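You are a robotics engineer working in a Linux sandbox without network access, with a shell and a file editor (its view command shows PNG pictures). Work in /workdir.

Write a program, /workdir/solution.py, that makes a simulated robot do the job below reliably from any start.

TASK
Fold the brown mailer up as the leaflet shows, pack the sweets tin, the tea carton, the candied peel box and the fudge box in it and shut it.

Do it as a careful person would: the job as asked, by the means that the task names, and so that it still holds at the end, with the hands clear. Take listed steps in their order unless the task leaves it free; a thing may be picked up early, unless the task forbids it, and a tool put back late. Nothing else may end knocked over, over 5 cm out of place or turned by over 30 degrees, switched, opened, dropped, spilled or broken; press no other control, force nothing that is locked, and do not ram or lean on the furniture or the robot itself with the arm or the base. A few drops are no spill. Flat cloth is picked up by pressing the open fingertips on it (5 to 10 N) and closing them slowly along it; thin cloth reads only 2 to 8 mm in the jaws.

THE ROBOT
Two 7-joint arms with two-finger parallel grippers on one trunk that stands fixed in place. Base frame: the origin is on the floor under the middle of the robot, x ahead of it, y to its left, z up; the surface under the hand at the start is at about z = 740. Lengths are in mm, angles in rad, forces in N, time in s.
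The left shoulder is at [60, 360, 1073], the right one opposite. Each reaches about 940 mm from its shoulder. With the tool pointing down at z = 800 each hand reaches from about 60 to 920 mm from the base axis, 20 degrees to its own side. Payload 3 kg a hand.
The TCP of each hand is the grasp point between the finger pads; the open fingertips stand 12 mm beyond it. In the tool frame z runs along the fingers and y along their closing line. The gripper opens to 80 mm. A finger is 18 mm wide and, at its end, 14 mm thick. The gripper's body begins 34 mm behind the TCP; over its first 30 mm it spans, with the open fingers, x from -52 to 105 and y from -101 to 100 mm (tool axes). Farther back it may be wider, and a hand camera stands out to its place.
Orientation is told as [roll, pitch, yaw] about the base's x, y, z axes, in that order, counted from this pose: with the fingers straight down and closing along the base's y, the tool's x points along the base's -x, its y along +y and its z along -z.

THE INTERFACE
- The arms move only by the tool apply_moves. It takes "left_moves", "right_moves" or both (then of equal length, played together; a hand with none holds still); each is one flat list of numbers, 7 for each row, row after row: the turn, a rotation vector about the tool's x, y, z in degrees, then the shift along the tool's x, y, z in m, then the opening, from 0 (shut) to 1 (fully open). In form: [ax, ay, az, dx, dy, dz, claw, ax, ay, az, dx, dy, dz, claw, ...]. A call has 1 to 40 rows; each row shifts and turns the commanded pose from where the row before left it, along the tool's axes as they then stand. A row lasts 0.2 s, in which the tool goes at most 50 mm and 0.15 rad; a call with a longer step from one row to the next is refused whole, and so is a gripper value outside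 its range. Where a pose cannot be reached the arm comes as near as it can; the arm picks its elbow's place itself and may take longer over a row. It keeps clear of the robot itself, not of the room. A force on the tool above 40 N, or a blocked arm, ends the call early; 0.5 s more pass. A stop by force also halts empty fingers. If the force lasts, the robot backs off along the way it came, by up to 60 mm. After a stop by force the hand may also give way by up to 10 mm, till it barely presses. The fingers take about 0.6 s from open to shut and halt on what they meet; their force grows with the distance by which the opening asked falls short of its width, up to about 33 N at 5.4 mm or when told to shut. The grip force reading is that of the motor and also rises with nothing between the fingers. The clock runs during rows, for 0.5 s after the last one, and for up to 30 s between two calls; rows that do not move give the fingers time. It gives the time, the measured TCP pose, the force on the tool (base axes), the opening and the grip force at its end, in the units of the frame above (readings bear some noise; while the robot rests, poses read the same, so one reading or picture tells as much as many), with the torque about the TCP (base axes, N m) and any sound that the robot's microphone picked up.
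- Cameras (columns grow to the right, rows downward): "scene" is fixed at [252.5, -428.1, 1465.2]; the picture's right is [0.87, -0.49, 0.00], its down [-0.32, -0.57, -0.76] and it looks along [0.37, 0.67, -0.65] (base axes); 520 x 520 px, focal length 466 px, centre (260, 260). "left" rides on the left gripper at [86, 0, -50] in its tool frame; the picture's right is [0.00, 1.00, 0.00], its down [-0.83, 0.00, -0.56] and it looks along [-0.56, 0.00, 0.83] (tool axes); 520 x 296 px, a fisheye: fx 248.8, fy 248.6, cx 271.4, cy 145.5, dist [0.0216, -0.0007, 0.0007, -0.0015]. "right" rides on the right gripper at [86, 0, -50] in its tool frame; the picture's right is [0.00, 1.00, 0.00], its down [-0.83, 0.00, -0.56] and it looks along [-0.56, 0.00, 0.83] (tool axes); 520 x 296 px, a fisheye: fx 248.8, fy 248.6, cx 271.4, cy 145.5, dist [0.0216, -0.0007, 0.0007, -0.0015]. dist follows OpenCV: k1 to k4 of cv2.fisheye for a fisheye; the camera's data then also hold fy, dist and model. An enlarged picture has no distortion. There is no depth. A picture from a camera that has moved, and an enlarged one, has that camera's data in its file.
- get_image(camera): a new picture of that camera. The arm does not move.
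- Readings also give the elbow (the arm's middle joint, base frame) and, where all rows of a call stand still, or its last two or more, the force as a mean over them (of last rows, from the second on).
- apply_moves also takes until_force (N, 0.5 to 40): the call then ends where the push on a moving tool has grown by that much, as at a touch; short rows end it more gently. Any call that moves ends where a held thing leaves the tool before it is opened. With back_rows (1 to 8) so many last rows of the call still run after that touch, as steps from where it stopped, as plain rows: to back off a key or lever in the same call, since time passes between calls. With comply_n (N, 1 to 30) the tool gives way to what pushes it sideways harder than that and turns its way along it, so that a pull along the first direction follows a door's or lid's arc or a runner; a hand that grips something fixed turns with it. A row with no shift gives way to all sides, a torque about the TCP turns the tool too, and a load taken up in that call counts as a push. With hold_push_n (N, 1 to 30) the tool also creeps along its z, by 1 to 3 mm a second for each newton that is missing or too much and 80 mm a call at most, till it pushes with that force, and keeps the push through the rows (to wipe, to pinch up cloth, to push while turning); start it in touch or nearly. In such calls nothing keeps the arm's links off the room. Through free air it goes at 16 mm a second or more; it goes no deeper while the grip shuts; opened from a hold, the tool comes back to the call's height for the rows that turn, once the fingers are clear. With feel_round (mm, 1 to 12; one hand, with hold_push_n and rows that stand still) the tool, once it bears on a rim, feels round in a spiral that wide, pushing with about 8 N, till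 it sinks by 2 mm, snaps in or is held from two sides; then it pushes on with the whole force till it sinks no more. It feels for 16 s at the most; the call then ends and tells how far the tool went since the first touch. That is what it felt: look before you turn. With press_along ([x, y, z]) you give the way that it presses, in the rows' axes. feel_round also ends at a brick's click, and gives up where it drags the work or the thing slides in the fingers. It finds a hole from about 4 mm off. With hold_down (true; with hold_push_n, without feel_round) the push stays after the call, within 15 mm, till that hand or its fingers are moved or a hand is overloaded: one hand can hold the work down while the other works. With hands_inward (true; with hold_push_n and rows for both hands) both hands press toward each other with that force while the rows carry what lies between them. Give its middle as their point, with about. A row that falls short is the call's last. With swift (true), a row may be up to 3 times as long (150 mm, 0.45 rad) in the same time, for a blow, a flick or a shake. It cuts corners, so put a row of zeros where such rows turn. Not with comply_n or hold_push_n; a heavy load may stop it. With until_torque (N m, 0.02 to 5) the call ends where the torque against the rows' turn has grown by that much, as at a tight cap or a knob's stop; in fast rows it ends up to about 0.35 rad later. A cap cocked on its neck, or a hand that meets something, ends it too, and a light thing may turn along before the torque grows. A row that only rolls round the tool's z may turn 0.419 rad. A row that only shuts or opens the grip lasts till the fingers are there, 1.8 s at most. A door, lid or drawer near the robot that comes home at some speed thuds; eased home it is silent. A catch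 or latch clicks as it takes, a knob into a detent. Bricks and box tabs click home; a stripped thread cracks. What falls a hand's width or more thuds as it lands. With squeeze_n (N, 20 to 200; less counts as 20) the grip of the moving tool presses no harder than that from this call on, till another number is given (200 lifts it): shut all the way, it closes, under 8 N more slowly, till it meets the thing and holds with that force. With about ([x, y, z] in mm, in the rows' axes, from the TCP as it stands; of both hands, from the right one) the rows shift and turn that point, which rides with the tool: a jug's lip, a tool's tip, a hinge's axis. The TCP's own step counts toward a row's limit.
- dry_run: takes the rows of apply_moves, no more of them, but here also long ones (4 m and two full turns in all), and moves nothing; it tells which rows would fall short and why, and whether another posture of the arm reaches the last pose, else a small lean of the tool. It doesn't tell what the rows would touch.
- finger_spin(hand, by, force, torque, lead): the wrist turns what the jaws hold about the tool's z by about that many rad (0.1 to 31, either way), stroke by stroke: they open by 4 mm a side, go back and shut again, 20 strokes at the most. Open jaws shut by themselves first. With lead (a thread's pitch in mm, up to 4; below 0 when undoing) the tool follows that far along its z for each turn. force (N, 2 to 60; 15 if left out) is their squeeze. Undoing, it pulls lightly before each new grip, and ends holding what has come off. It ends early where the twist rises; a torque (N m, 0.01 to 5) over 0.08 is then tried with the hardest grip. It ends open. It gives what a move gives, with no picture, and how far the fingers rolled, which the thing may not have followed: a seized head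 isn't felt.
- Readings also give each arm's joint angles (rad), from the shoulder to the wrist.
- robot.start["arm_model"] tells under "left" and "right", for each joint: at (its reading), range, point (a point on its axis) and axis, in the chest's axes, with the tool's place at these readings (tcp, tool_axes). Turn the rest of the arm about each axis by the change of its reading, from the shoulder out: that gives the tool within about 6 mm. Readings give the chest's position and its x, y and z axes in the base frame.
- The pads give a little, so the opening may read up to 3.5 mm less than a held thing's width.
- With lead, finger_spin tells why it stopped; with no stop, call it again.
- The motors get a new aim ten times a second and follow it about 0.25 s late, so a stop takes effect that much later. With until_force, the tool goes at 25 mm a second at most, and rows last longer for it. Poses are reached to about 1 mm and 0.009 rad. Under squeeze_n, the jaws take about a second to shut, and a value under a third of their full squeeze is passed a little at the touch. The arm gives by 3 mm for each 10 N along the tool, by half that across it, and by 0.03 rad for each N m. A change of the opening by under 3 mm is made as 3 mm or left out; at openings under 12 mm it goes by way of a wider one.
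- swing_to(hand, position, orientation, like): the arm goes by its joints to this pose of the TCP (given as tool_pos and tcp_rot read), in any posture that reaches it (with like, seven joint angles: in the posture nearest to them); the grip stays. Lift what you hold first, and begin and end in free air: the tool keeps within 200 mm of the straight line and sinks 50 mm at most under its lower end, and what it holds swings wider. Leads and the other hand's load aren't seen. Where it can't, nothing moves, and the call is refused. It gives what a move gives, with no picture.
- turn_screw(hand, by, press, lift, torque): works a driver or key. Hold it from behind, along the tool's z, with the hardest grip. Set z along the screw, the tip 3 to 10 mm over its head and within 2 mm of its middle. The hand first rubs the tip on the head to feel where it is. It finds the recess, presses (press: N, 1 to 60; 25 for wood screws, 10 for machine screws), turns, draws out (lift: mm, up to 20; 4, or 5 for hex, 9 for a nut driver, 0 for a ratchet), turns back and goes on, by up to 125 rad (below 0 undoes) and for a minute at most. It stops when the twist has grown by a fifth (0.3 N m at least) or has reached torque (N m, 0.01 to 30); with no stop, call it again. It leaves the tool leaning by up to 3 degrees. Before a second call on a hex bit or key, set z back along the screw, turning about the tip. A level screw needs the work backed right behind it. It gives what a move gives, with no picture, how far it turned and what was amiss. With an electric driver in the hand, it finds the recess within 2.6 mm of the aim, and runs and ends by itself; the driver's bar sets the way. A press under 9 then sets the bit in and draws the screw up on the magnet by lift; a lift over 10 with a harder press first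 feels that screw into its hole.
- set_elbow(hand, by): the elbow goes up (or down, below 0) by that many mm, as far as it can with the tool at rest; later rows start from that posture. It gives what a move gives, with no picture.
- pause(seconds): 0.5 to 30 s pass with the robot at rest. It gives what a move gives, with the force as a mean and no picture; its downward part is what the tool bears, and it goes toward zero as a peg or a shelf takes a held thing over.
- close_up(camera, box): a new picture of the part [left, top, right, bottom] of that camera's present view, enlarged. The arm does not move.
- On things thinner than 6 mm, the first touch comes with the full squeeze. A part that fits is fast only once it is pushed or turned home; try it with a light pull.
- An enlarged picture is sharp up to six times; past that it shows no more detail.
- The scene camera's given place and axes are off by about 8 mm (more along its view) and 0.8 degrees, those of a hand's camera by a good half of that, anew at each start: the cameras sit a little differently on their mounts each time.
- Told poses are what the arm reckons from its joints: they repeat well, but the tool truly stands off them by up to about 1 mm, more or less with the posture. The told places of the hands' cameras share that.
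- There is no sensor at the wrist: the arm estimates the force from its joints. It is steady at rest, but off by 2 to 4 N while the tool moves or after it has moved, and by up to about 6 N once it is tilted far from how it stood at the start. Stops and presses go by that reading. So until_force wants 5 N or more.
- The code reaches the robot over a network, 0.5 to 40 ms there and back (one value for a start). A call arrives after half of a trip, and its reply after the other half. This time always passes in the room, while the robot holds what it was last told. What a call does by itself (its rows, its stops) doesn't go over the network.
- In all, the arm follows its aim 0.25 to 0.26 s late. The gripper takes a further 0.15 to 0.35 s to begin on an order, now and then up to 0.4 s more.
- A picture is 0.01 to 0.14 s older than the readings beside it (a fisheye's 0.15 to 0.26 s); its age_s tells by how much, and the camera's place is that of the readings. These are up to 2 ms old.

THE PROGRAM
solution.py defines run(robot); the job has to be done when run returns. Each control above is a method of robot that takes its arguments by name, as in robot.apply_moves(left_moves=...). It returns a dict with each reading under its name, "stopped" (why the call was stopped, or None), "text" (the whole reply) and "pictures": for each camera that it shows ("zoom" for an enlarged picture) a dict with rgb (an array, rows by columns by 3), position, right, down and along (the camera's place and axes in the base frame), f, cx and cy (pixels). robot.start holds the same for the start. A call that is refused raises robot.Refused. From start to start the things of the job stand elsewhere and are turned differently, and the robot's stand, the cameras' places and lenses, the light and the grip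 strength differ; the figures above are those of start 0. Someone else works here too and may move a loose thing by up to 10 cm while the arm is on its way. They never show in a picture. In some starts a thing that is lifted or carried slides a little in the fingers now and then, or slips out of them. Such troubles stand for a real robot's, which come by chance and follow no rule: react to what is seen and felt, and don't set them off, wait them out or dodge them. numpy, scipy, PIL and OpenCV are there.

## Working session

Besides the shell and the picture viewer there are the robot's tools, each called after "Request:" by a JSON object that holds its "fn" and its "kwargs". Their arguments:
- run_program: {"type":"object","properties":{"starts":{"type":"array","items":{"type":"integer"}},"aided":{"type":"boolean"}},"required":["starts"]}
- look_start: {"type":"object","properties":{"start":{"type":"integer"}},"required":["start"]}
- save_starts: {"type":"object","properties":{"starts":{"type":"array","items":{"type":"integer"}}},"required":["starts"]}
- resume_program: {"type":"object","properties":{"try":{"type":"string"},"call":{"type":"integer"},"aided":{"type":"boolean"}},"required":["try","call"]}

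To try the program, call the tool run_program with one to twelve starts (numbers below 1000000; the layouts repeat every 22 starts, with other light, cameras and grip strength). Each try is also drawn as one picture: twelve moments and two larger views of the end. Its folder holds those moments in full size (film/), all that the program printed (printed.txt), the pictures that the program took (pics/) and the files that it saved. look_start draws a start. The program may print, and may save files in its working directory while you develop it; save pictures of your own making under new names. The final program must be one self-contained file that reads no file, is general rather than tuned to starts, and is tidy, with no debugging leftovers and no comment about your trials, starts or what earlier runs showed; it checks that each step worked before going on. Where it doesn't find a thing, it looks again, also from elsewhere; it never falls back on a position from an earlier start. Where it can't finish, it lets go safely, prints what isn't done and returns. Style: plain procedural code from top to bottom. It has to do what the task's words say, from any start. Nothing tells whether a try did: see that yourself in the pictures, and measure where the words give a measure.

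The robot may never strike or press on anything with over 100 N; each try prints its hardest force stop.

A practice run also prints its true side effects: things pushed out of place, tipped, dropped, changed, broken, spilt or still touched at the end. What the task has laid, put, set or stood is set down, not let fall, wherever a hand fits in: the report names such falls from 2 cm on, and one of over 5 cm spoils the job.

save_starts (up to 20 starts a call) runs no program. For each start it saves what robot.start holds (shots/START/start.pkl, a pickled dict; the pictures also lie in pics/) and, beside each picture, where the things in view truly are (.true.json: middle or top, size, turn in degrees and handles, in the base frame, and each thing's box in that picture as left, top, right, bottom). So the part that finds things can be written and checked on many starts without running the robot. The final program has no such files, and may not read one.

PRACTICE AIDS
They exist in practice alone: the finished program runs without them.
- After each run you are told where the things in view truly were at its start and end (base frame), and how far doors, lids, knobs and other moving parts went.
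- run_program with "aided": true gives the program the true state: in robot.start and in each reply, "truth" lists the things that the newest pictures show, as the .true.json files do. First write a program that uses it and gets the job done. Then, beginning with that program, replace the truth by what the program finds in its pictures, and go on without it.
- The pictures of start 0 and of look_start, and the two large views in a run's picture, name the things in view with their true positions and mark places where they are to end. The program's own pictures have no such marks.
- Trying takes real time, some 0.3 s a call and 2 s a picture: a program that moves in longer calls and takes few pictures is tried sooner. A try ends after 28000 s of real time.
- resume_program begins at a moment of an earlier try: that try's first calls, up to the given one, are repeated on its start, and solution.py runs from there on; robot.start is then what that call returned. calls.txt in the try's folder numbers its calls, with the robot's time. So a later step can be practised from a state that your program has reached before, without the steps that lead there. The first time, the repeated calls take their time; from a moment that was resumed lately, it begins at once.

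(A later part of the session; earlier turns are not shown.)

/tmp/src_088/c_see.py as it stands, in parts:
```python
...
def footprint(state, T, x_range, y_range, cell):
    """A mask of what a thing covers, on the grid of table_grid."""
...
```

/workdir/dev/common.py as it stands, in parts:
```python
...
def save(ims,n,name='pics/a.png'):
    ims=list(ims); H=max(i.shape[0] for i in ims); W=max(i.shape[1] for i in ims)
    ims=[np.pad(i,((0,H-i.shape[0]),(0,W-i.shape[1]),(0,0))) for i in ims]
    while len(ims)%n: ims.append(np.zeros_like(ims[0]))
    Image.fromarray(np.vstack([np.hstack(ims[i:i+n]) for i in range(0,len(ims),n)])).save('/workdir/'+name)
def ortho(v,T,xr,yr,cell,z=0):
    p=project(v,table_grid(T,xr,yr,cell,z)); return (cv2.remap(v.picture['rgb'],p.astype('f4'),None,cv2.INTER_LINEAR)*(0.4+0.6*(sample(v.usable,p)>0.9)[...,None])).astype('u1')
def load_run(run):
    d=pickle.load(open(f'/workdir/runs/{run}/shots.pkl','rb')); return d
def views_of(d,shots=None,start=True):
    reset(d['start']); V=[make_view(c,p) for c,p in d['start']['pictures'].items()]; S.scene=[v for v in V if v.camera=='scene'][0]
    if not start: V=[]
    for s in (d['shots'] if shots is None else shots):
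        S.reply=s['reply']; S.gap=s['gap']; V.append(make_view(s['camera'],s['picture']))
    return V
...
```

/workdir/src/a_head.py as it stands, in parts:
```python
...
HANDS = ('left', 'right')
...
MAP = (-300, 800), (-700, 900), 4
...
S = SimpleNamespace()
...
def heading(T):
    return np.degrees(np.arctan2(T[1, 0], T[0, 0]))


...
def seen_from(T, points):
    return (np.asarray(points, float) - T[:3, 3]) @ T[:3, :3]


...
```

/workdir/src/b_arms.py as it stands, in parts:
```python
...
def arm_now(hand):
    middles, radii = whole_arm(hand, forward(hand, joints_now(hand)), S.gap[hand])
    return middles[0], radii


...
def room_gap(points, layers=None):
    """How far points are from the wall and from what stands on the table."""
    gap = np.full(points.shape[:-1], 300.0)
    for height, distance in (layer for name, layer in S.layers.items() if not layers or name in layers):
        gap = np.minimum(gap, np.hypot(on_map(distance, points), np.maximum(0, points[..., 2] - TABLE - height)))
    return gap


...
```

Request:
{"fn": "run_program", "kwargs": {"starts": [13,0,3,6], "aided": true}}

```text
start 13: the program ran to its end; ended at 829 s after 493 calls; force stops 1, the hardest at 40 N; side effects: linen napkin was pushed out of place; picture: runs/091_start13/film.png
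truly, at the start (base frame, mm): brown mailer middle [443.0, 171.0, 741.0], turned -153.0 degrees; sweets tin middle [317.0, 517.0, 750.0], turned -66.0 degrees; brown mailer inside top [445.0, 168.0, 743.0], turned -153.0 degrees; tea carton middle [555.0, 521.0, 750.0], turned 147.0 degrees; candied peel box middle [560.0, 403.0, 749.0], turned 128.0 degrees; fudge box middle [401.0, 422.0, 750.0], turned -80.0 degrees; brown mailer back wall middle [484.0, 90.0, 742.0], turned to 0.3 degrees (shut 90.0, open 0.0); brown mailer lid middle [524.0, 11.0, 743.0], turned to 1.0 degrees (shut 90.0, open 0.0); brown mailer left back ear middle [587.0, 144.0, 742.0], turned to 0.0 degrees (shut 90.0, open 0.0); brown mailer left lid wing middle [618.0, 58.0, 743.0], turned to -0.0 degrees (shut 90.0, open 0.0); brown mailer left outer wall middle [554.0, 228.0, 742.0], turned to 0.3 degrees (shut 90.0, open 0.0); brown mailer tuck flap middle [563.0, -65.0, 745.0], turned to 0.2 degrees (shut 90.0, open 0.0); brown mailer right lid wing middle [430.0, -37.0, 743.0], turned to -0.0 degrees (shut 90.0, open 0.0); brown mailer right back ear middle [380.0, 39.0, 742.0], turned to -0.0 degrees (shut 90.0, open 0.0); brown mailer left wall top middle [585.0, 244.0, 742.0], turned to 0.0 degrees (shut 90.0, open 0.0); brown mailer right outer wall middle [331.0, 115.0, 742.0], turned to 0.4 degrees (shut 90.0, open 0.0)
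truly, at the end (base frame, mm): brown mailer middle [434.0, 167.0, 741.0], turned -114.0 degrees; sweets tin middle [449.0, 197.0, 753.0], turned 155.0 degrees; brown mailer inside top [437.0, 166.0, 743.0], turned -114.0 degrees; tea carton middle [423.0, 135.0, 772.0], turned 155.0 degrees; candied peel box middle [422.0, 137.0, 752.0], turned 155.0 degrees; fudge box middle [451.0, 197.0, 773.0], turned -25.0 degrees; brown mailer left wall top middle [471.0, 250.0, 805.0], turned to 80.1 degrees (shut 90.0, open 0.0); brown mailer left lid wing middle [532.0, 239.0, 863.0], turned to 0.8 degrees (shut 90.0, open 0.0); brown mailer left outer wall middle [472.0, 253.0, 773.0], turned to 89.6 degrees (shut 90.0, open 0.0); brown mailer left front ear middle [441.0, 263.0, 772.0], turned to 89.5 degrees (shut 90.0, open 0.0); brown mailer left inner wall middle [469.0, 246.0, 775.0], turned to 99.2 degrees (shut 90.0, open 0.0); brown mailer lid middle [488.0, 143.0, 862.0], turned to 0.6 degrees (shut 90.0, open 0.0); brown mailer front wall middle [380.0, 192.0, 773.0], turned to 89.3 degrees (shut 90.0, open 0.0); brown mailer right lid wing middle [445.0, 47.0, 863.0], turned to -0.0 degrees (shut 90.0, open 0.0); brown mailer back wall middle [488.0, 143.0, 773.0], turned to 89.2 degrees (shut 90.0, open 0.0); brown mailer tuck flap middle [488.0, 143.0, 947.0], turned to 1.5 degrees (shut 90.0, open 0.0)
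truly, parts that move: brown mailer back wall turns from 90 (shut) to 0 (open) degrees: 0.3 at the start, -0.1 to 138 on the way, 89.2 at the end; brown mailer lid turns from 90 (shut) to 0 (open) degrees: 1 at the start, -0.5 to 9.9 on the way, 0.6 at the end; brown mailer left back ear turns from 90 (shut) to 0 (open) degrees: 0 at the start, -5.1 to 134.1 on the way, 89.5 at the end; brown mailer left lid wing turns from 90 (shut) to 0 (open) degrees: -0 at the start, -0 to 1 on the way, 0.8 at the end; brown mailer left outer wall turns from 90 (shut) to 0 (open) degrees: 0.3 at the start, -0.8 to 90.4 on the way, 89.6 at the end; brown mailer tuck flap turns from 90 (shut) to 0 (open) degrees: 0.2 at the start, -1.2 to 2.8 on the way, 1.5 at the end; brown mailer right lid wing turns from 90 (shut) to 0 (open) degrees: -0 at the start, -0 to -0 on the way, -0 at the end; brown mailer right back ear turns from 90 (shut) to 0 (open) degrees: -0 at the start, -5.1 to 131.8 on the way, 89.5 at the end
[11] survey (441.8,171.3,-153.1)   | off 0.9,-0.8,-0.1 {'swe': (317, 515, 114), 'tea': (554, 519, 147), 'can': (558, 401, 127), 'fud': (401, 420, 99)}
[33] q0.70 [ 442.  171. -153.]   | off 0.9,-0.5,0.2
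--0@33 [54] q0.67 [ 360.  161. -130.]   | off 0.6,-0.8,0.3
[76] q0.67 [ 351.  161. -125.]   | off -0.2,-1.3,0.2
[99] q0.65 [ 332.  167. -116.]   | off 0.2,-1.5,0.2
[120] q0.63 [311. 186. -91.]   | off 1.0,-0.6,0.4
While going to look: the right hand has no clear way to its next place.
[147] q0.72 86    | off 1.3,-0.4,-0.3
--1@147 [163] q0.72 [314. 226. -82.]   | off 0.1,-0.9,-0.4
[185] q0.70 19    | off 0.7,-3.2,-0.5 tilt 18
--2@185 [209] q0.75 79    | off 0.3,-0.2,-0.3
--3@209 [226] q0.73 [ 451.  147. -121.]   | off 0.3,-0.8,-0.3
[252] q0.76 78 87    | off 0.7,-0.4,0.1
--4@252 [268] q0.74 [377. 145. -91.]   | off 0.0,-0.2,0.1
[295] q0.72 76 84    | off 0.2,-0.5,0.4
--5@295 [311] q0.74 [ 438.  165. -115.]   | off 0.0,-0.5,0.4
[347] q0.71 90  c2  | off 0.2,-0.1,0.5
--6@347 [378] q0.73 90  c2  | off 0.2,0.1,-0.4
--7@378 While packing the fudge box: it does not lie as it did.
   STOP 431 apply_moves stopped in row 5 (left hand): the held thing left the tool; the commanded pose is now the 
While packing the fudge box: stopped in row 5 (left hand): the held thing left the tool.
[442] q0.72 [ 433.  167. -114.] c2  | off -0.3,-0.4,-0.4
   STOP 444 apply_moves stopped in row 3 (left hand): the force on the tool passed its limit at 40 N (the readings
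While going to look: stopped in row 3 (left hand): the force on the tool passed its limit at 40 N (the readings are from after the stop).
--8@493 ['File "solution.py", line 1981, in run', 'fold(done)', 'File "solution.py", line 2038, in fold', "S.robot.states[S.robot.n] = pickle.dumps((number, {k: v for k, v in vars(S).items() if k not in ('robot', 'reply')}))", "_pickle.PicklingError: Can't pickle <class '<run_path>.Pose'>: import of module '<run_path>' failed"]
real 1964 cpu 94 clock 829.2

start 0: the program ran to its end; ended at 283 s after 199 calls; force stops 0; side effects: none; picture: runs/091_start0/film.png
truly, at the start (base frame, mm): brown mailer middle [474.0, 84.0, 741.0], turned -110.0 degrees; sweets tin middle [402.0, 426.0, 750.0], turned -148.0 degrees; brown mailer inside top [478.0, 83.0, 743.0], turned -110.0 degrees; tea carton middle [516.0, 421.0, 750.0], turned -43.0 degrees; candied peel box middle [775.0, 338.0, 749.0], turned -84.0 degrees; fudge box middle [625.0, 376.0, 750.0], turned 46.0 degrees; brown mailer front wall middle [390.0, 116.0, 741.0], turned to 0.0 degrees (shut 90.0, open 0.0); brown mailer right front ear middle [350.0, 6.0, 741.0], turned to -0.0 degrees (shut 90.0, open 0.0); brown mailer right outer wall middle [431.0, -33.0, 741.0], turned to -0.0 degrees (shut 90.0, open 0.0); brown mailer right wall top middle [419.0, -66.0, 741.0], turned to 0.0 degrees (shut 90.0, open 0.0); brown mailer back wall middle [559.0, 53.0, 741.0], turned to -0.0 degrees (shut 90.0, open 0.0); brown mailer right inner wall middle [407.0, -98.0, 741.0], turned to 0.0 degrees (shut 90.0, open 0.0); brown mailer right back ear middle [517.0, -56.0, 741.0], turned to 0.0 degrees (shut 90.0, open 0.0); brown mailer left front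 ear middle [431.0, 224.0, 741.0], turned to -0.0 degrees (shut 90.0, open 0.0); brown mailer left outer wall middle [518.0, 201.0, 741.0], turned to -0.0 degrees (shut 90.0, open 0.0); brown mailer left wall top middle [530.0, 234.0, 741.0], turned to 0.0 degrees (shut 90.0, open 0.0)
truly, at the end (base frame, mm): brown mailer middle [503.0, 87.0, 741.0], turned -104.0 degrees; sweets tin middle [402.0, 426.0, 750.0], turned -148.0 degrees; brown mailer inside top [507.0, 86.0, 743.0], turned -104.0 degrees; tea carton middle [516.0, 421.0, 750.0], turned -43.0 degrees; candied peel box middle [775.0, 338.0, 749.0], turned -84.0 degrees; fudge box middle [625.0, 376.0, 750.0], turned 46.0 degrees; brown mailer right lid wing middle [563.0, -37.0, 859.0], turned to 0.0 degrees (shut 90.0, open 0.0); brown mailer left lid wing middle [615.0, 167.0, 859.0], turned to 0.6 degrees (shut 90.0, open 0.0); brown mailer right front ear middle [408.0, -8.0, 771.0], turned to -16.0 degrees (shut 90.0, open 0.0); brown mailer left front ear middle [465.0, 215.0, 771.0], turned to -16.0 degrees (shut 90.0, open 0.0); brown mailer right inner wall middle [455.0, -101.0, 743.0], turned to 0.0 degrees (shut 90.0, open 0.0); brown mailer tuck flap middle [610.0, 59.0, 941.0], turned to 0.5 degrees (shut 90.0, open 0.0); brown mailer left inner wall middle [551.0, 275.0, 742.0], turned to 0.0 degrees (shut 90.0, open 0.0); holder side middle [421.0, -235.0, 766.0], turned -90.0 degrees; holder side middle [375.0, -235.0, 766.0], turned -90.0 degrees; brown mailer right wall top middle [463.0, -68.0, 742.0], turned to 0.0 degrees (shut 90.0, open 0.0)
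truly, parts that move: brown mailer front wall turns from 90 (shut) to 0 (open) degrees: 0 at the start, 0 to 148.9 on the way, 85.6 at the end; brown mailer right front ear turns from 90 (shut) to 0 (open) degrees: -0 at the start, -35.9 to -0 on the way, -16 at the end; brown mailer right outer wall turns from 90 (shut) to 0 (open) degrees: -0 at the start, -0.5 to 0.7 on the way, 0 at the end; brown mailer right wall top turns from 90 (shut) to 0 (open) degrees: 0 at the start, -0.3 to 0 on the way, 0 at the end; brown mailer back wall turns from 90 (shut) to 0 (open) degrees: -0 at the start, -0 to 138.4 on the way, 75.4 at the end; brown mailer right inner wall turns from 90 (shut) to 0 (open) degrees: 0 at the start, -0.1 to 0.4 on the way, 0 at the end; brown mailer right back ear turns from 90 (shut) to 0 (open) degrees: 0 at the start, -5.7 to 0 on the way, -1.1 at the end; brown mailer left front ear turns from 90 (shut) to 0 (open) degrees: -0 at the start, -35.9 to -0 on the way, -16 at the end
s in: stopped in row 2 (left hand): the arm was blocked (forearm on something outside).
   STOP 148 apply_moves stopped in row 2 (left hand): the arm was blocked (forearm on something outside); the comm
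While drawing back: stopped in row 2 (left hand): the arm was blocked (forearm on something outside).
   STOP 149 apply_moves stopped in row 2 (left hand): the arm was blocked; the commanded pose is now the measured 
While drawing back: stopped in row 2 (left hand): the arm was blocked.
   STOP 152 apply_moves stopped in row 2 (left hand): the arm was blocked; the commanded pose is now the measured 
While going to look: stopped in row 2 (left hand): the arm was blocked.
[158] q0.81 1 -16    | off -1.2,-1.2,-0.0
   STOP 168 apply_moves stopped in row 3 (left hand): the arm was blocked; the commanded pose is now the measured 
While folding the left ears in: stopped in row 3 (left hand): the arm was blocked.
   STOP 169 apply_moves stopped in row 2 (left hand): the arm was blocked; the commanded pose is now the measured 
While drawing back: stopped in row 2 (left hand): the arm was blocked.
   STOP 170 apply_moves stopped in row 2 (left hand): the arm was blocked; the commanded pose is now the measured 
While drawing back: stopped in row 2 (left hand): the arm was blocked.
[178] q0.82 1 -15    | off -0.6,-0.7,0.3
   STOP 188 apply_moves stopped in row 4 (left hand): the arm was blocked (hand on something outside); the command
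While folding the left ears in: stopped in row 4 (left hand): the arm was blocked (hand on something outside).
   STOP 189 apply_moves stopped in row 2 (left hand): the arm was blocked; the commanded pose is now the measured 
While drawing back: stopped in row 2 (left hand): the arm was blocked.
   STOP 190 apply_moves stopped in row 2 (left hand): the arm was blocked; the commanded pose is now the measured 
While drawing back: stopped in row 2 (left hand): the arm was blocked.
   STOP 193 apply_moves stopped in row 2 (left hand): the arm was blocked (forearm on something outside); the comm
While going to look: stopped in row 2 (left hand): the arm was blocked (forearm on something outside).
[199] q0.80 1 -15    | off -0.6,-1.0,-0.3
Stopped, as folding the left ears in did not work. Not done: folding the left ears in, folding the right ears in, rolling the left side wall over, rolling the right side wall over, packing the goods, folding the left wing, folding the right wing, folding the tuck, shutting the lid.
real 649 cpu 43 clock 282.5

start 3: the program ran to its end; ended at 527 s after 311 calls; force stops 0; side effects: none; picture: runs/091_start3/film.png
truly, at the start (base frame, mm): brown mailer middle [483.0, 257.0, 741.0], turned -78.0 degrees; sweets tin middle [398.0, 614.0, 750.0], turned 36.0 degrees; brown mailer inside top [487.0, 257.0, 743.0], turned -78.0 degrees; tea carton middle [526.0, 605.0, 750.0], turned -81.0 degrees; candied peel box middle [636.0, 611.0, 749.0], turned 126.0 degrees; fudge box middle [610.0, 477.0, 750.0], turned 104.0 degrees; brown mailer right wall top middle [517.0, 100.0, 741.0], turned to 0.0 degrees (shut 90.0, open 0.0); brown mailer right inner wall middle [524.0, 67.0, 741.0], turned to 0.0 degrees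 (shut 90.0, open 0.0); brown mailer right outer wall middle [509.0, 135.0, 741.0], turned to -0.0 degrees (shut 90.0, open 0.0); brown mailer right front ear middle [420.0, 124.0, 741.0], turned to -0.0 degrees (shut 90.0, open 0.0); holder side middle [467.0, -85.0, 766.0], turned -90.0 degrees; holder side middle [421.0, -85.0, 766.0], turned -90.0 degrees; brown mailer right back ear middle [595.0, 162.0, 741.0], turned to 0.0 degrees (shut 90.0, open 0.0); brown mailer left inner wall middle [441.0, 446.0, 741.0], turned to 0.0 degrees (shut 90.0, open 0.0); holder side middle [375.0, -85.0, 766.0], turned -90.0 degrees; brown mailer left wall top middle [448.0, 413.0, 741.0], turned to 0.0 degrees (shut 90.0, open 0.0)
truly, at the end (base frame, mm): brown mailer middle [480.0, 244.0, 741.0], turned -110.0 degrees; sweets tin middle [467.0, 213.0, 773.0], turned -21.0 degrees; tea carton middle [493.0, 273.0, 753.0], turned 160.0 degrees; candied peel box middle [492.0, 272.0, 772.0], turned -21.0 degrees; brown mailer left wall top middle [510.0, 329.0, 805.0], turned to 79.7 degrees (shut 90.0, open 0.0); brown mailer left lid wing middle [571.0, 324.0, 863.0], turned to 0.4 degrees (shut 90.0, open 0.0); brown mailer left outer wall middle [511.0, 332.0, 773.0], turned to 89.6 degrees (shut 90.0, open 0.0); brown mailer left front ear middle [479.0, 340.0, 772.0], turned to 89.5 degrees (shut 90.0, open 0.0); brown mailer left inner wall middle [509.0, 326.0, 775.0], turned to 99.5 degrees (shut 90.0, open 0.0); brown mailer left back ear middle [541.0, 318.0, 772.0], turned to 89.5 degrees (shut 90.0, open 0.0); brown mailer lid middle [536.0, 224.0, 862.0], turned to 1.2 degrees (shut 90.0, open 0.0); brown mailer front wall middle [424.0, 264.0, 773.0], turned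 to 89.2 degrees (shut 90.0, open 0.0); brown mailer back wall middle [536.0, 224.0, 773.0], turned to 89.4 degrees (shut 90.0, open 0.0); brown mailer right lid wing middle [500.0, 125.0, 863.0], turned to 0.0 degrees (shut 90.0, open 0.0); brown mailer tuck flap middle [535.0, 225.0, 947.0], turned to -0.2 degrees (shut 90.0, open 0.0); brown mailer right wall top middle [450.0, 159.0, 805.0], turned to 80.6 degrees (shut 90.0, open 0.0)
truly, parts that move: brown mailer right wall top turns from 90 (shut) to 0 (open) degrees: 0 at the start, -0.2 to 97.5 on the way, 80.6 at the end; brown mailer right inner wall turns from 90 (shut) to 0 (open) degrees: 0 at the start, -0.1 to 107.8 on the way, 98.7 at the end; brown mailer right outer wall turns from 90 (shut) to 0 (open) degrees: -0 at the start, -0.1 to 90.4 on the way, 89.6 at the end; brown mailer right front ear turns from 90 (shut) to 0 (open) degrees: -0 at the start, -31.5 to 144.5 on the way, 89.5 at the end; brown mailer right back ear turns from 90 (shut) to 0 (open) degrees: 0 at the start, -5.2 to 130.6 on the way, 89.5 at the end; brown mailer left inner wall turns from 90 (shut) to 0 (open) degrees: 0 at the start, 0 to 111 on the way, 99.5 at the end; brown mailer left wall top turns from 90 (shut) to 0 (open) degrees: 0 at the start, -0.2 to 98.1 on the way, 79.7 at the end; brown mailer left outer wall turns from 90 (shut) to 0 (open) degrees: -0 at the start, -0 to 90.4 on the way, 89.6 at the end
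[13] survey (481.6,257.3,-77.6)   | off -0.6,-1.3,0.4 {'swe': (398, 614, 36), 'tea': (526, 605, 99), 'can': (636, 610, 125), 'fud': (609, 476, 104)}
--0@13 [34] q0.80 [398. 265. -78.]   | off -1.8,-0.7,0.3
[59] q0.79 84    | off -1.2,-0.4,-0.4
--1@59 [81] q0.79 18    | off -1.4,-3.4,-0.5 tilt 18
--2@81 [104] q0.81 78    | off -1.0,-0.2,-0.3
--3@104 [120] q0.80 [ 476.  245. -108.]   | off -1.1,-0.7,-0.3
[146] q0.79 77 74    | off -0.6,-0.8,-0.1 lfe!86
--4@146 [171] q0.79 74 84    | off -1.3,-0.7,-0.5 lfe!86
--5@171 [207] q0.70 90  c2  | off -1.6,-1.4,-0.5
--6@207 [238] q0.72 93  c2  | off -0.9,-0.9,0.3 rwt!81 rfe!90 riw!99
--7@238 --8@311 ['File "solution.py", line 1981, in run', 'fold(done)', 'File "solution.py", line 2038, in fold', "S.robot.states[S.robot.n] = pickle.dumps((number, {k: v for k, v in vars(S).items() if k not in ('robot', 'reply')}))", "_pickle.PicklingError: Can't pickle <class '<run_path>.Pose'>: import of module '<run_path>' failed"]
real 1170 cpu 51 clock 526.9

start 6: the program ran to its end; ended at 616 s after 348 calls; force stops 0; side effects: none; picture: runs/091_start6/film.png
truly, at the start (base frame, mm): brown mailer middle [497.0, 153.0, 741.0], turned -37.0 degrees; sweets tin middle [428.0, 394.0, 750.0], turned 53.0 degrees; brown mailer inside top [500.0, 156.0, 743.0], turned -37.0 degrees; tea carton middle [401.0, 521.0, 750.0], turned 87.0 degrees; candied peel box middle [532.0, 490.0, 749.0], turned -78.0 degrees; fudge box middle [650.0, 528.0, 750.0], turned -11.0 degrees; brown mailer front wall middle [443.0, 80.0, 741.0], turned to 0.0 degrees (shut 90.0, open 0.0); brown mailer right front ear middle [537.0, 12.0, 741.0], turned to -0.0 degrees (shut 90.0, open 0.0); brown mailer right outer wall middle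 [598.0, 78.0, 741.0], turned to -0.0 degrees (shut 90.0, open 0.0); brown mailer left front ear middle [351.0, 151.0, 741.0], turned to -0.0 degrees (shut 90.0, open 0.0); brown mailer back wall middle [552.0, 225.0, 741.0], turned to -0.0 degrees (shut 90.0, open 0.0); brown mailer right wall top middle [625.0, 57.0, 741.0], turned to 0.0 degrees (shut 90.0, open 0.0); brown mailer left outer wall middle [397.0, 227.0, 741.0], turned to -0.0 degrees (shut 90.0, open 0.0); brown mailer right back ear middle [644.0, 154.0, 741.0], turned to 0.0 degrees (shut 90.0, open 0.0); brown mailer right inner wall middle [653.0, 36.0, 741.0], turned to 0.0 degrees (shut 90.0, open 0.0); brown mailer left wall top middle [369.0, 248.0, 741.0], turned to 0.0 degrees (shut 90.0, open 0.0)
truly, at the end (base frame, mm): brown mailer middle [479.0, 146.0, 741.0], turned -107.0 degrees; tea carton middle [472.0, 109.0, 773.0], turned 163.0 degrees; candied peel box middle [492.0, 173.0, 772.0], turned 163.0 degrees; fudge box middle [490.0, 172.0, 753.0], turned -18.0 degrees; brown mailer left wall top middle [505.0, 232.0, 805.0], turned to 80.1 degrees (shut 90.0, open 0.0); brown mailer left lid wing middle [566.0, 230.0, 863.0], turned to 0.4 degrees (shut 90.0, open 0.0); brown mailer left outer wall middle [506.0, 235.0, 773.0], turned to 89.6 degrees (shut 90.0, open 0.0); brown mailer left inner wall middle [504.0, 228.0, 775.0], turned to 99.1 degrees (shut 90.0, open 0.0); brown mailer lid middle [536.0, 129.0, 862.0], turned to 1.0 degrees (shut 90.0, open 0.0); brown mailer front wall middle [422.0, 163.0, 773.0], turned to 89.3 degrees (shut 90.0, open 0.0); brown mailer back wall middle [536.0, 129.0, 773.0], turned to 89.3 degrees (shut 90.0, open 0.0); brown mailer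 tuck flap middle [535.0, 129.0, 947.0], turned to -0.1 degrees (shut 90.0, open 0.0); brown mailer right lid wing middle [506.0, 28.0, 863.0], turned to 0.0 degrees (shut 90.0, open 0.0); brown mailer right wall top middle [453.0, 59.0, 805.0], turned to 80.1 degrees (shut 90.0, open 0.0); brown mailer right inner wall middle [454.0, 63.0, 775.0], turned to 99.2 degrees (shut 90.0, open 0.0); holder side middle [371.0, -185.0, 766.0], turned -90.0 degrees
truly, parts that move: brown mailer front wall turns from 90 (shut) to 0 (open) degrees: 0 at the start, 0 to 149.8 on the way, 89.3 at the end; brown mailer right front ear turns from 90 (shut) to 0 (open) degrees: -0 at the start, -39.3 to 143.1 on the way, 89.5 at the end; brown mailer right outer wall turns from 90 (shut) to 0 (open) degrees: -0 at the start, -0.2 to 90.4 on the way, 89.6 at the end; brown mailer left front ear turns from 90 (shut) to 0 (open) degrees: -0 at the start, -39.3 to 150.4 on the way, 89.5 at the end; brown mailer back wall turns from 90 (shut) to 0 (open) degrees: -0 at the start, -0 to 138.5 on the way, 89.3 at the end; brown mailer right wall top turns from 90 (shut) to 0 (open) degrees: 0 at the start, -0.3 to 98.2 on the way, 80.1 at the end; brown mailer left outer wall turns from 90 (shut) to 0 (open) degrees: -0 at the start, -0 to 90.4 on the way, 89.6 at the end; brown mailer right back ear turns from 90 (shut) to 0 (open) degrees: 0 at the start, -5.8 to 131.9 on the way, 89.5 at the end
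[13] survey (498.5,153.2,-36.6)   | off 1.1,1.0,0.4 {'swe': (429, 394, 53), 'tea': (403, 522, 88), 'can': (533, 491, 102), 'fud': (652, 531, 170)}
--0@13 [34] q0.70 [361. 144. -85.]   | off -0.1,0.8,-0.0
[59] q0.65 87    | off -1.6,0.5,0.5
--1@59 [81] q0.73 20    | off 0.2,-2.6,0.5 tilt 18
--2@81 [104] q0.72 78    | off -1.0,0.4,0.0
--3@104 [120] q0.69 [ 480.  146. -106.]   | off -1.7,-0.7,0.7
[146] q0.68 77 85    | off -1.0,-1.0,0.8
--4@146 [171] q0.68 76 82    | off -1.8,-0.7,0.1
--5@171 [208] q0.63 90  c2  | off -1.8,-0.2,0.9
--6@208 [239] q0.67 91  c2  | off -1.9,-0.2,0.3 rwt!80 rfe!90
--7@239 While packing the sweets tin: it does not lie as it did.
While packing the candied peel box: it does not lie as it did.
--8@348 ['File "solution.py", line 1981, in run', 'fold(done)', 'File "solution.py", line 2038, in fold', "S.robot.states[S.robot.n] = pickle.dumps((number, {k: v for k, v in vars(S).items() if k not in ('robot', 'reply')}))", "_pickle.PicklingError: Can't pickle <class '<run_path>.Pose'>: import of module '<run_path>' failed"]
real 1336 cpu 70 clock 615.8
```

```bash
cd /workdir && sed -i "s/if k not in ('robot', 'reply')/if k not in ('robot', 'reply', 'source')/" dev/tail0.py && head -c 2500 runs/091_start0/printed.txt; python3 dev/lg.py 091_start0 128 152; cat dev/lg.py
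```

```text
[11] survey (473.5,85.5,-110.4)   | off -1.2,-0.9,-0.4 {'swe': (401, 426, 32), 'tea': (515, 421, 137), 'can': (672, -453, 93), 'fud': (624, 376, 45)}
--0@11 [32] q0.79 [406.  97. -90.]   | off -0.7,-0.7,0.4
[57] q0.79 85    | off -0.6,-0.5,-0.4
--1@57 [79] q0.77 18    | off -1.6,-2.6,-0.5 tilt 18
--2@79 [102] q0.77 79    | off -1.1,-0.2,-0.2
--3@102 [118] q0.80 [ 504.   98. -104.]   | off -0.8,-1.1,-0.1
   STOP 128 apply_moves stopped in row 2 (left hand): the arm was blocked (forearm on something outside); the comm
While folding the left ears in: stopped in row 2 (left hand): the arm was blocked (forearm on something outside).
   STOP 129 apply_moves stopped in row 3 (left hand): the arm was blocked; the commanded pose is now the measured 
While drawing back: stopped in row 3 (left hand): the arm was blocked.
[137] q0.82 1 -16    | off -0.7,-1.5,0.4
   STOP 147 apply_moves stopped in row 2 (left hand): the arm was blocked (forearm on something outside); the comm
While folding the left ears in: stopped in row 2 (left hand): the arm was blocked (forearm on something outside).
   STOP 148 apply_moves stopped in row 2 (left hand): the arm was blocked (forearm on something outside); the comm
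While drawing back: stopped in row 2 (left hand): the arm was blocked (forearm on something outside).
   STOP 149 apply_moves stopped in row 2 (left hand): the arm was blocked; the commanded pose is now the measured 
While drawing back: stopped in row 2 (left hand): the arm was blocked.
   STOP 152 apply_moves stopped in row 2 (left hand): the arm was blocked; the commanded pose is now the measured 
While going to look: stopped in row 2 (left hand): the arm was blocked.
[158] q0.81 1 -16    | off -1.2,-1.2,-0.0
   STOP 168 apply_moves stopped in row 3 (left hand): the arm was blocked; the commanded pose is now the measured 
While folding the left ears in: stopped in row 3 (left hand): the arm was blocked.
   STOP 169 apply_moves stopped in row 2 (left hand): the arm was blocked; the commanded pose is now the measured 
While drawing back: stopped in row 2 (left hand): the arm was blocked.
   STOP 170 apply_moves stopped in row 2 (left hand): the arm was blocked; the commanded pose is now the measured 
While drawing back: stopped in row 2 (left hand): the arm was blocked.
[178] q0.82 1 -15    | off -0.6,-0.7,0.3
   STOP 188 apply_moves stopped in row 4 (left hand): the arm was blocked (hand on something outside); the command
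While folding the left ears in: stopped in row 4 (128 apply 198.2 l 577.2 196.0 46.7 F[-1.  0.  2.] o80.0 | r 456.6 -95.8 15.3 F[2. 1. 1.] o80.0 stopped in row 2 (left hand):  
129 apply 200.0 l 574.2 201.4 60.5 F[-3.  0.  3.] o80.0 | r 456.4 -95.6 15.4 F[ 3. -0. -1.] o80.0 stopped in row 3 (left hand):  
130 apply 201.3 l 567.2 233.7 111.1 F[-3. -0.  1.] o80.0 | r 456.5 -95.6 15.5 F[ 3. -0. -2.] o80.0  
131 apply 202.6 l 567.3 233.5 110.7 F[-2.  0.  1.] o80.0 | r 457.1 -96.4 75.5 F[ 3.  2. -2.] o80.0  
132 swing 204.5 l 567.4 233.7 110.7 F[-2. -0.  1.] o80.0 | r 410.9 -108.0 271.8 F[ 4.  0. -3.] o80.0  
133 swing 206.6 l 520.0 323.6 271.6 F[-2.  0. -0.] o80.0 | r 411.2 -107.8 271.7 F[ 3. -0. -3.] o80.0  
134 pause 207.6 l 519.9 323.5 271.3 F[-2.  0. -0.] o80.0 | r 411.1 -107.7 271.7 F[ 3.  0. -2.] o80.0  
138 swing 213.2 l 519.8 323.7 271.6 F[-1.  0.  0.] o80.0 | r 456.0 -96.3 95.1 F[ 2. -1. -0.] o80.0  
139 pause 214.2 l 519.8 323.5 271.5 F[-1.  0.  0.] o80.0 | r 456.3 -96.2 95.0 F[ 2. -1. -1.] o80.0  
142 apply 215.5 l 519.4 323.7 272.1 F[-1. -0. -0.] o80.0 | r 456.7 -95.9 19.8 F[ 1.  1. -0.] o80.0  
143 apply 216.8 l 519.3 323.7 272.1 F[-1.  0. -0.] o80.0 | r 457.4 -95.9 15.4 F[-1. -0. 10.] o80.0  
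144 swing 218.6 l 594.3 251.6 157.0 F[-2.  0.  1.] o80.0 | r 457.4 -95.8 15.4 F[-1. -0. 10.] o80.0  
145 apply 219.5 l 584.8 215.4 86.3 F[-2.  0.  1.] o80.0 | r 457.4 -95.8 15.4 F[-1.  1. 10.] o80.0  
146 apply 220.8 l 579.7 194.1 45.8 F[-3.  0.  1.] o80.0 | r 457.4 -95.8 15.4 F[ 1. -1. 10.] o80.0  
147 apply 221.7 l 575.3 194.6 46.2 F[-3. -1.  2.] o80.0 | r 457.4 -95.6 15.5 F[5. 2. 1.] o80.0 stopped in row 2 (left hand):  
148 apply 222.5 l 575.1 196.9 53.3 F[-2.  0.  3.] o80.0 | r 457.3 -95.7 15.5 F[ 2.  0. -2.] o80.0 stopped in row 2 (left hand):  
149 apply 223.3 l 574.0 196.6 54.3 F[-2. -1.  2.] o80.0 | r 457.3 -95.8 15.5 F[ 0.  1. -2.] o80.0 stopped in row 2 (left hand):  
150 apply 224.8 l 573.6 196.3 54.6 F[-3.  1.  1.] o80.0 | r 457.5 -96.3 75.7 F[ 2. -0. -2.] o80.0  
151 swing 226.7 l 573.8 196.7 54.8 F[-2. -1.  1.] o80.0 | r 412.0 -109.3 271.7 F[ 3.  0. -1.] o80.0  
152 apply 227.7 l 573.9 196.8 56.2 F[-2.  0.  1.] o80.0 | r 412.3 -108.8 271.5 F[ 2. -0. -1.] o80.0 stopped in row 2 (left hand):  
import sys,numpy as np
from numpy import array
np.set_printoptions(precision=0,suppress=True,linewidth=200)
run,a,b=sys.argv[1],int(sys.argv[2]),int(sys.argv[3])
for l in open(f'/workdir/runs/{run}/log.txt'):
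    n,name,r=l.split(' ',2)
    if a<=int(n)<=b and name not in('get_image','close_up'):
        r=eval(r,{'array':array,'np':np})
        print(n,name[:5],r['clock'],' | '.join(f"{h[0]} {r[h+'_tool_pos'][0]:.1f} {r[h+'_tool_pos'][1]:.1f} {r[h+'_tool_pos'][2]-740:.1f} F{array(r[h+'_force'])} o{r[h+'_opening']:.1f}" for h in('left','right')),(r['stopped'] or '')[:30],r.get('heard') or '')
```

View /workdir/runs/091_start0/film.png

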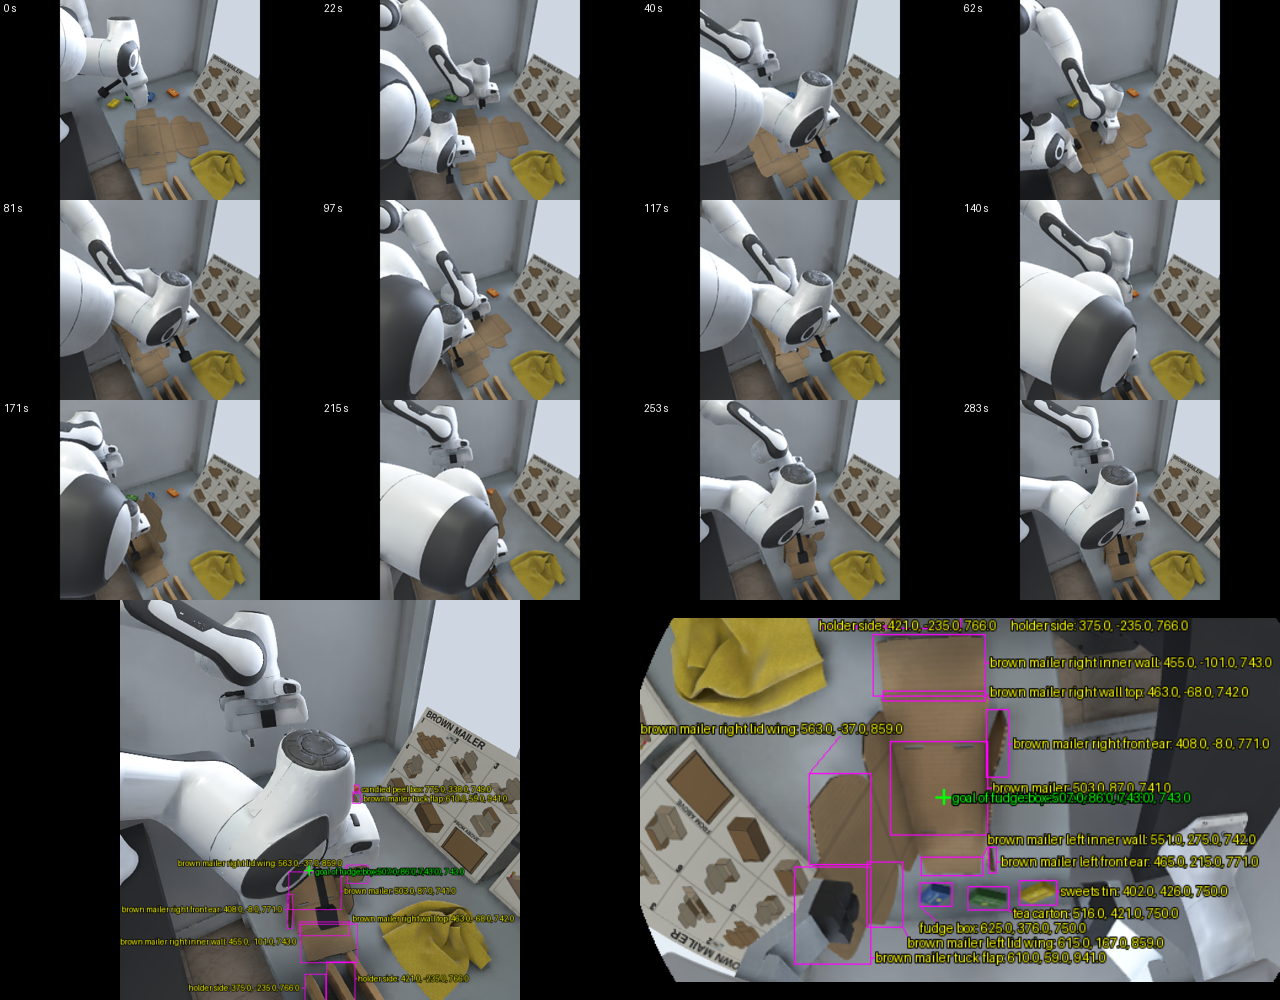

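```bash
cd /workdir && cat dev/p2.py dev/p6.py dev/common.py; grep -E "^(146|147|148|152|188) " runs/091_start0/log.txt | cut -c1-900
```

```text
exec(open('/workdir/dev/common.py').read())
def setup(i):
    import glob
    run=os.path.basename(sorted(glob.glob(f'/workdir/runs/07[2-9]_start{i}'))[0])
    d=load_run(run); V=views_of(d,d['shots'][:5])
    S.mailer=search(V[:3],'mailer',flat(0,0,0),((100,1050),(-750,750),6))[0]
    S.mailer=fit(V[:3], S.mailer, dict(x=30, y=30, yaw=10), (30, 20, 12, 6, 3), CAMERAS)[0]
    S.mailer,q=fit(V,S.mailer,dict(x=10,y=10,yaw=3),(8,5,3,2,2),CAMERAS)
    S.table=find_table(V); map_room(V); S.working, S.holding, S.packed, S.piles, S.mishaps = 'left', None, [], {1: 3, -1: 3}, []; return V
def picture(states):
    im=np.full((*S.free.shape,3),200,np.uint8); im[:75]=120
    for k,c in (('wall',(255,0,0)),('tall',(255,0,255)),('low',(0,0,255)),('goods',(0,160,0))): im[S.layers[k][1]==0]=c
    for st,c in zip(states,[(120,80,30),(255,255,0),(0,255,255),(255,255,255),(0,0,0),(255,128,0),(128,0,255),(0,100,100)]):
        m=footprint(st,S.table,*MAP); im[(m>0)&(cv2.erode(m,np.ones((3,3)))==0)]=c
    return im[40:230,100:]
if __name__=='__main__':
  ims=[]
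  for i in map(int,sys.argv[1:]):
    setup(i); sts=[S.mailer]; t0=time.time()
    p,c=spot_at_edge(); print(i,spot(S.mailer),'edge',p,round(c,1),round(time.time()-t0)); S.mailer=put(S.mailer,p); sts.append(S.mailer)
    for k,step in enumerate(STEPS):
        ah=outlook(k); cost=sum(easiest_way(s,st)[0]+(in_the_way(spot(st),outline(st),8) if k else 0) for s,st,b in ah if b)
        if 0<k and cost>2.5:
            t0=time.time(); p,c=spot_for(k); S.mailer=put(S.mailer,p); sts.append(S.mailer)
            print(f'   {step.name}: {cost:.1f} -> slide',p,f'{c:.1f} ({time.time()-t0:.0f}s)',f'{easiest_way(step,S.mailer)[0]:.1f}')
        elif cost>1: print(f'   {step.name}: {cost:.1f}')
        if not step.creases:
            t0=time.time()
            left=list(GOODS)
            for _ in range(9):
                if not left: break
                pl={n:without(n,carrying) for n in left}; n=min(left,key=lambda n:pl[n][0]); c=pl[n]
                fs={m:without(m,drawing) for m in left} if c[0]>4 else {n:(np.inf,)}
                m=min(fs,key=lambda m:fs[m][0]); f=fs[m]
                if f[0]+1<c[0]: print('      fetch',m,spot(S.goods[m]),round(f[0],1),f[1:4],spot(f[4]),round(time.time()-t0)); S.goods[m]=f[4]
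                else: print('      ',n,spot(S.goods[n]),round(c[0],1),c[1:3]); left.remove(n); del S.goods[n]
        S.mailer=after(step,S.mailer)
    ims.append(cv2.resize(picture(sts),None,fx=1.5,fy=1.5,interpolation=cv2.INTER_NEAREST))
  save(ims,3)
import sys; args=sys.argv[1:]; sys.argv=sys.argv[:1]; __name__='x'
exec(open('/workdir/dev/p2.py').read())
from numpy import array
def calls(run):
    for l in open(f'/workdir/runs/{run}/log.txt'):
        n,name,r=l.split(' ',2)
        if name not in('get_image','close_up'): yield int(n),name,eval(r,{'array':array,'np':np})
def apart():
    (a,ra),(b,rb)=arm_now('left'),arm_now('right'); d=np.linalg.norm(a[:,None]-b,axis=2)-ra[:,None]-rb
    return round(d.min()),np.unravel_index(d.argmin(),d.shape)
for run,ns in (('088_start13',(136,137,369,370,371)),('088_start12',(418,419,422,424,425,426,429,487,490)),('088_start16',(20,21,22,23,24,25,26,40,41,42,43,44,45))):
    d=load_run(run); reset(d['start']); st=pickle.loads(d['states'][max(d['states'])])[1]; S.layers=st['layers']; S.table=st['table']
    for n,name,r in calls(run):
        if n in ns:
            S.reply=r; S.gap={h:r[h+'_opening'] for h in HANDS}
            out=[]
            for h in HANDS:
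                m,ra=arm_now(h); g=room_gap(m,('wall','tall'))-ra; out.append((h[0],np.round(r[h+'_elbow']).astype(int).tolist(),int(g.min()),int(g.argmin())))
            print(run[-2:],n,name[:5],apart()[0],[int(k) for k in apart()[1]],out,np.round(r['left_joint angles'],2).tolist() if run.endswith('13') else '')
import sys,pickle,json,glob,time,os; sys.path.insert(0,'/workdir/dev')
for f in sorted(glob.glob('/workdir/src/[a-y]_*.py')): exec(compile(open(f).read(),f,'exec'))
from PIL import Image
np.set_printoptions(precision=1,suppress=True,linewidth=200)
def things(i):
    return {t['name']:t for f in glob.glob(f'/workdir/shots/{i}/pics/*.true.json') for t in json.load(open(f))['things']}
def draw(v,state,k=2,im=None):
    if im is None: im=cv2.resize(v.picture['rgb'],None,fx=k,fy=k,interpolation=cv2.INTER_CUBIC); im[cv2.resize(v.usable,None,fx=k,fy=k)<0.5]//=2
    e=rim(v,state)
    for p,f in zip(e.pixels,e.free):
        cv2.circle(im,tuple(np.round((p+0.5)*k-0.5).astype(int).tolist()),1,(255,0,0) if f else (0,0,255),-1)
    return im
def reset(s):
    S.cast={}; S.mounts={c:np.zeros(6) for c in('left','right','scene')}; S.gap={'left':80,'right':80}; S.reply=s; S.layers={}; load_arms(s); S.aim={h:measured(h) for h in HANDS}
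def save(ims,n,name='pics/a.png'):
    ims=list(ims); H=max(i.shape[0] for i in ims); W=max(i.shape[1] for i in ims)
    ims=[np.pad(i,((0,H-i.shape[0]),(0,W-i.shape[1]),(0,0))) for i in ims]
    while len(ims)%n: ims.append(np.zeros_like(ims[0]))
    Image.fromarray(np.vstack([np.hstack(ims[i:i+n]) for i in range(0,len(ims),n)])).save('/workdir/'+name)
def ortho(v,T,xr,yr,cell,z=0):
    p=project(v,table_grid(T,xr,yr,cell,z)); return (cv2.remap(v.picture['rgb'],p.astype('f4'),None,cv2.INTER_LINEAR)*(0.4+0.6*(sample(v.usable,p)>0.9)[...,None])).astype('u1')
def load_run(run):
    d=pickle.load(open(f'/workdir/runs/{run}/shots.pkl','rb')); return d
def views_of(d,shots=None,start=True):
    reset(d['start']); V=[make_view(c,p) for c,p in d['start']['pictures'].items()]; S.scene=[v for v in V if v.camera=='scene'][0]
    if not start: V=[]
    for s in (d['shots'] if shots is None else shots):
        S.reply=s['reply']; S.gap=s['gap']; V.append(make_view(s['camera'],s['picture']))
    return V
def true_state(T,name='brown mailer'):
    t=T[name]; return dict(name=name.replace('brown ',''),x=t['centre'][0],y=t['centre'][1],yaw=t['yaw'])
146 apply_moves {'stopped': None, 'clock': 220.8, 'left_tool_pos': [579.7, 194.1, 785.8], 'left_tcp_rot': [-0.035, -0.576, -1.286], 'left_force': [-3.0, 0.1, 1.4], 'left_ft_torque': [-0.08, -0.48, 0.17], 'left_opening': 80.0, 'left_gripper_force': 0.1, 'left_joint angles': [-0.536, 0.689, 0.773, 2.3, 0.613, 0.159, -1.827], 'left_elbow': [301.0, 436.0, 1279.0], 'right_tool_pos': [457.4, -95.8, 755.4], 'right_tcp_rot': [0.0, 0.0, 1.333], 'right_force': [1.4, -1.0, 9.6], 'right_ft_torque': [0.06, 0.38, 0.14], 'right_opening': 80.0, 'right_gripper_force': 0.2, 'right_joint angles': [0.436, 0.482, 0.112, 2.423, -0.213, 0.244, -0.59], 'right_elbow':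 [255.1, -258.9, 1315.2], "left joints allow a turn about the tool's z of": [3.142, -4.189], 'chest position': [-0.4, -0.0, 1073.0], 'chest axes': [[1.0, 0.0, 0.0002], [0.0, 1.0, 0.0], [-0.0002, 0.0, 1.0]], 'stops so far': 2}
147 apply_moves {'stopped': 'stopped in row 2 (left hand): the arm was blocked (forearm on something outside); the commanded pose is now the measured one', 'clock': 221.7, 'left_tool_pos': [575.3, 194.6, 786.2], 'left_tcp_rot': [-0.038, -0.576, -1.278], 'left_force': [-2.9, -0.7, 2.2], 'left_ft_torque': [0.13, -0.6, 0.01], 'left_opening': 80.0, 'left_gripper_force': 0.1, 'left_joint angles': [-0.55, 0.686, 0.787, 2.318, 0.621, 0.147, -1.829], 'left_elbow': [299.9, 437.9, 1281.1], 'right_tool_pos': [457.4, -95.6, 755.5], 'right_tcp_rot': [0.0, 0.002, 1.333], 'right_force': [4.7, 1.7, 0.7], 'right_ft_torque': [-0.07, 0.65, 0.16], 'right_opening': 80.0, 'right_gripper_force': 0.0, 'right_joint angles': [0.44, 0.482, 0.11, 2.421, -0.215, 0.248, -0.588], 'right_elbow': [254.0, -258.9, 1315.0], "left joints allow a turn about the tool's z of": [3.142, -4.189], 'the left forearm leant on someth
148 apply_moves {'stopped': 'stopped in row 2 (left hand): the arm was blocked (forearm on something outside); the commanded pose is now the measured one', 'clock': 222.5, 'left_tool_pos': [575.1, 196.9, 793.3], 'left_tcp_rot': [-0.037, -0.576, -1.277], 'left_force': [-2.4, 0.0, 2.9], 'left_ft_torque': [0.28, -0.38, 0.05], 'left_opening': 80.0, 'left_gripper_force': 0.1, 'left_joint angles': [-0.56, 0.665, 0.796, 2.327, 0.623, 0.159, -1.826], 'left_elbow': [295.0, 438.2, 1285.9], 'right_tool_pos': [457.3, -95.7, 755.5], 'right_tcp_rot': [0.0, 0.002, 1.333], 'right_force': [1.6, 0.1, -1.8], 'right_ft_torque': [0.02, 0.19, -0.03], 'right_opening': 80.0, 'right_gripper_force':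 0.0, 'right_joint angles': [0.438, 0.482, 0.112, 2.421, -0.215, 0.25, -0.586], 'right_elbow': [254.0, -258.9, 1315.0], "left joints allow a turn about the tool's z of": [3.142, -4.189], 'the left forearm leant on some
152 apply_moves {'stopped': 'stopped in row 2 (left hand): the arm was blocked; the commanded pose is now the measured one', 'clock': 227.7, 'left_tool_pos': [573.9, 196.8, 796.2], 'left_tcp_rot': [-0.039, -0.576, -1.277], 'left_force': [-1.5, 0.3, 1.0], 'left_ft_torque': [0.08, -0.3, -0.15], 'left_opening': 80.0, 'left_gripper_force': 0.0, 'left_joint angles': [-0.567, 0.654, 0.803, 2.334, 0.625, 0.164, -1.822], 'left_elbow': [292.0, 437.9, 1289.0], 'right_tool_pos': [412.3, -108.8, 1011.5], 'right_tcp_rot': [-0.002, -0.208, 1.33], 'right_force': [2.5, -0.4, -0.7], 'right_ft_torque': [0.14, 0.45, -0.01], 'right_opening': 80.0, 'right_gripper_force': 0.0, 'right_joint angles': [0.429, -0.337, 0.161, 2.635, 0.298, 0.707, -0.96], 'right_elbow': [29.1, -359.0, 1398.0], "left joints allow a turn about the tool's z of": [3.142, -4.189], 'the left forearm leant on something, up to 13 N': '', '
188 apply_moves {'stopped': 'stopped in row 4 (left hand): the arm was blocked (hand on something outside); the commanded pose is now the measured one', 'clock': 270.6, 'left_tool_pos': [567.0, 194.9, 788.6], 'left_tcp_rot': [-0.063, -0.567, -1.257], 'left_force': [-3.1, 0.7, 1.9], 'left_ft_torque': [0.0, -0.51, 0.01], 'left_opening': 80.0, 'left_gripper_force': 0.1, 'left_joint angles': [-0.56, 0.667, 0.796, 2.342, 0.611, 0.155, -1.796], 'left_elbow': [295.0, 438.0, 1285.8], 'right_tool_pos': [453.7, -101.7, 755.6], 'right_tcp_rot': [0.0, -0.002, 1.313], 'right_force': [0.6, -0.2, 1.4], 'right_ft_torque': [0.1, 0.17, -0.01], 'right_opening': 80.0, 'right_gripper_force': 0.0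, 'right_joint angles': [0.457, 0.471, 0.093, 2.443, -0.175, 0.23, -0.602], 'right_elbow': [251.1, -258.0, 1316.9], "left joints allow a turn about the tool's z of": [3.142, -4.189], 'the left forearm leant on somethi
```

```bash
cd /workdir && cat > dev/p8.py <<'EOF'
import sys; args=sys.argv[1:]; sys.argv=sys.argv[:1]; __name__='x'
exec(open('/workdir/dev/p2.py').read())
from numpy import array
def calls(run):
    for l in open(f'/workdir/runs/{run}/log.txt'):
        n,name,r=l.split(' ',2)
        if name not in('get_image','close_up'): yield int(n),name,eval(r,{'array':array,'np':np})
def state_at(d,n):
    k=max(k for k in d['states'] if k<=n); st=pickle.loads(d['states'][k])[1]
    for a,b in st.items(): setattr(S,a,b)
if args:
  run=args[0]; ns=list(map(int,args[1:]))
  d=load_run(run); V=views_of(d,d['shots'][:5]); state_at(d,ns[0])
  print('table',S.table[:3,3],heading(S.table))
  ims=[ortho(v,S.table,*MAP) for v in V]
  im=np.full((*S.free.shape,3),200,np.uint8); im[:75]=120
  for k,c in (('wall',(255,0,0)),('tall',(255,0,255)),('low',(0,0,255)),('goods',(0,160,0))): im[S.layers[k][1]==0]=c
  m=footprint(S.mailer,S.table,*MAP); im[(m>0)&(cv2.erode(m,np.ones((3,3)))==0)]=0
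  for n,name,r in calls(run):
    if n in ns:
        S.reply=r; S.gap={h:r[h+'_opening'] for h in HANDS}
        (a,ra),(b,rb)=arm_now('left'),arm_now('right'); dd=np.linalg.norm(a[:,None]-b,axis=2)-ra[:,None]-rb
        print(n,'arms',round(dd.min()),np.unravel_index(dd.argmin(),dd.shape),[k for k in r if 'lean' in k])
        for h in HANDS:
            mm,rr=arm_now(h)
            for L in ('wall','tall'):
                g=room_gap(mm,(L,))-rr; print('  ',h,L,int(g.min()),int(g.argmin()),mm[g.argmin()])
            for p,q in zip(seen_from(S.table,mm),rr): cv2.circle(im,(int((p[1]-MAP[1][0])/4),int((p[0]-MAP[0][0])/4)),int(q/4),(0,0,0),1)
  save([im]+ims,3)
EOF
python3 dev/p8.py 091_start0 147 188
```

```text
table [322.5   2.8 740. ] 0.5
147 arms 213 (np.int64(13), np.int64(26)) ['the left forearm leant on something, up to 13 N']
   left wall 230 0 [ 219.6  412.2 1211.4]
   left tall 188 21 [640.6 248.1 834.6]
   right wall 230 0 [ 189.4 -292.3 1234.3]
   right tall 230 0 [ 189.4 -292.3 1234.3]
188 arms 216 (np.int64(13), np.int64(26)) ['the left forearm leant on something, up to 12 N']
   left wall 230 0 [ 216.7  412.  1214.7]
   left tall 196 21 [632.8 248.3 835.8]
   right wall 230 0 [ 187.1 -291.7 1235.9]
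   right tall 230 0 [ 187.1 -291.7 1235.9]
```

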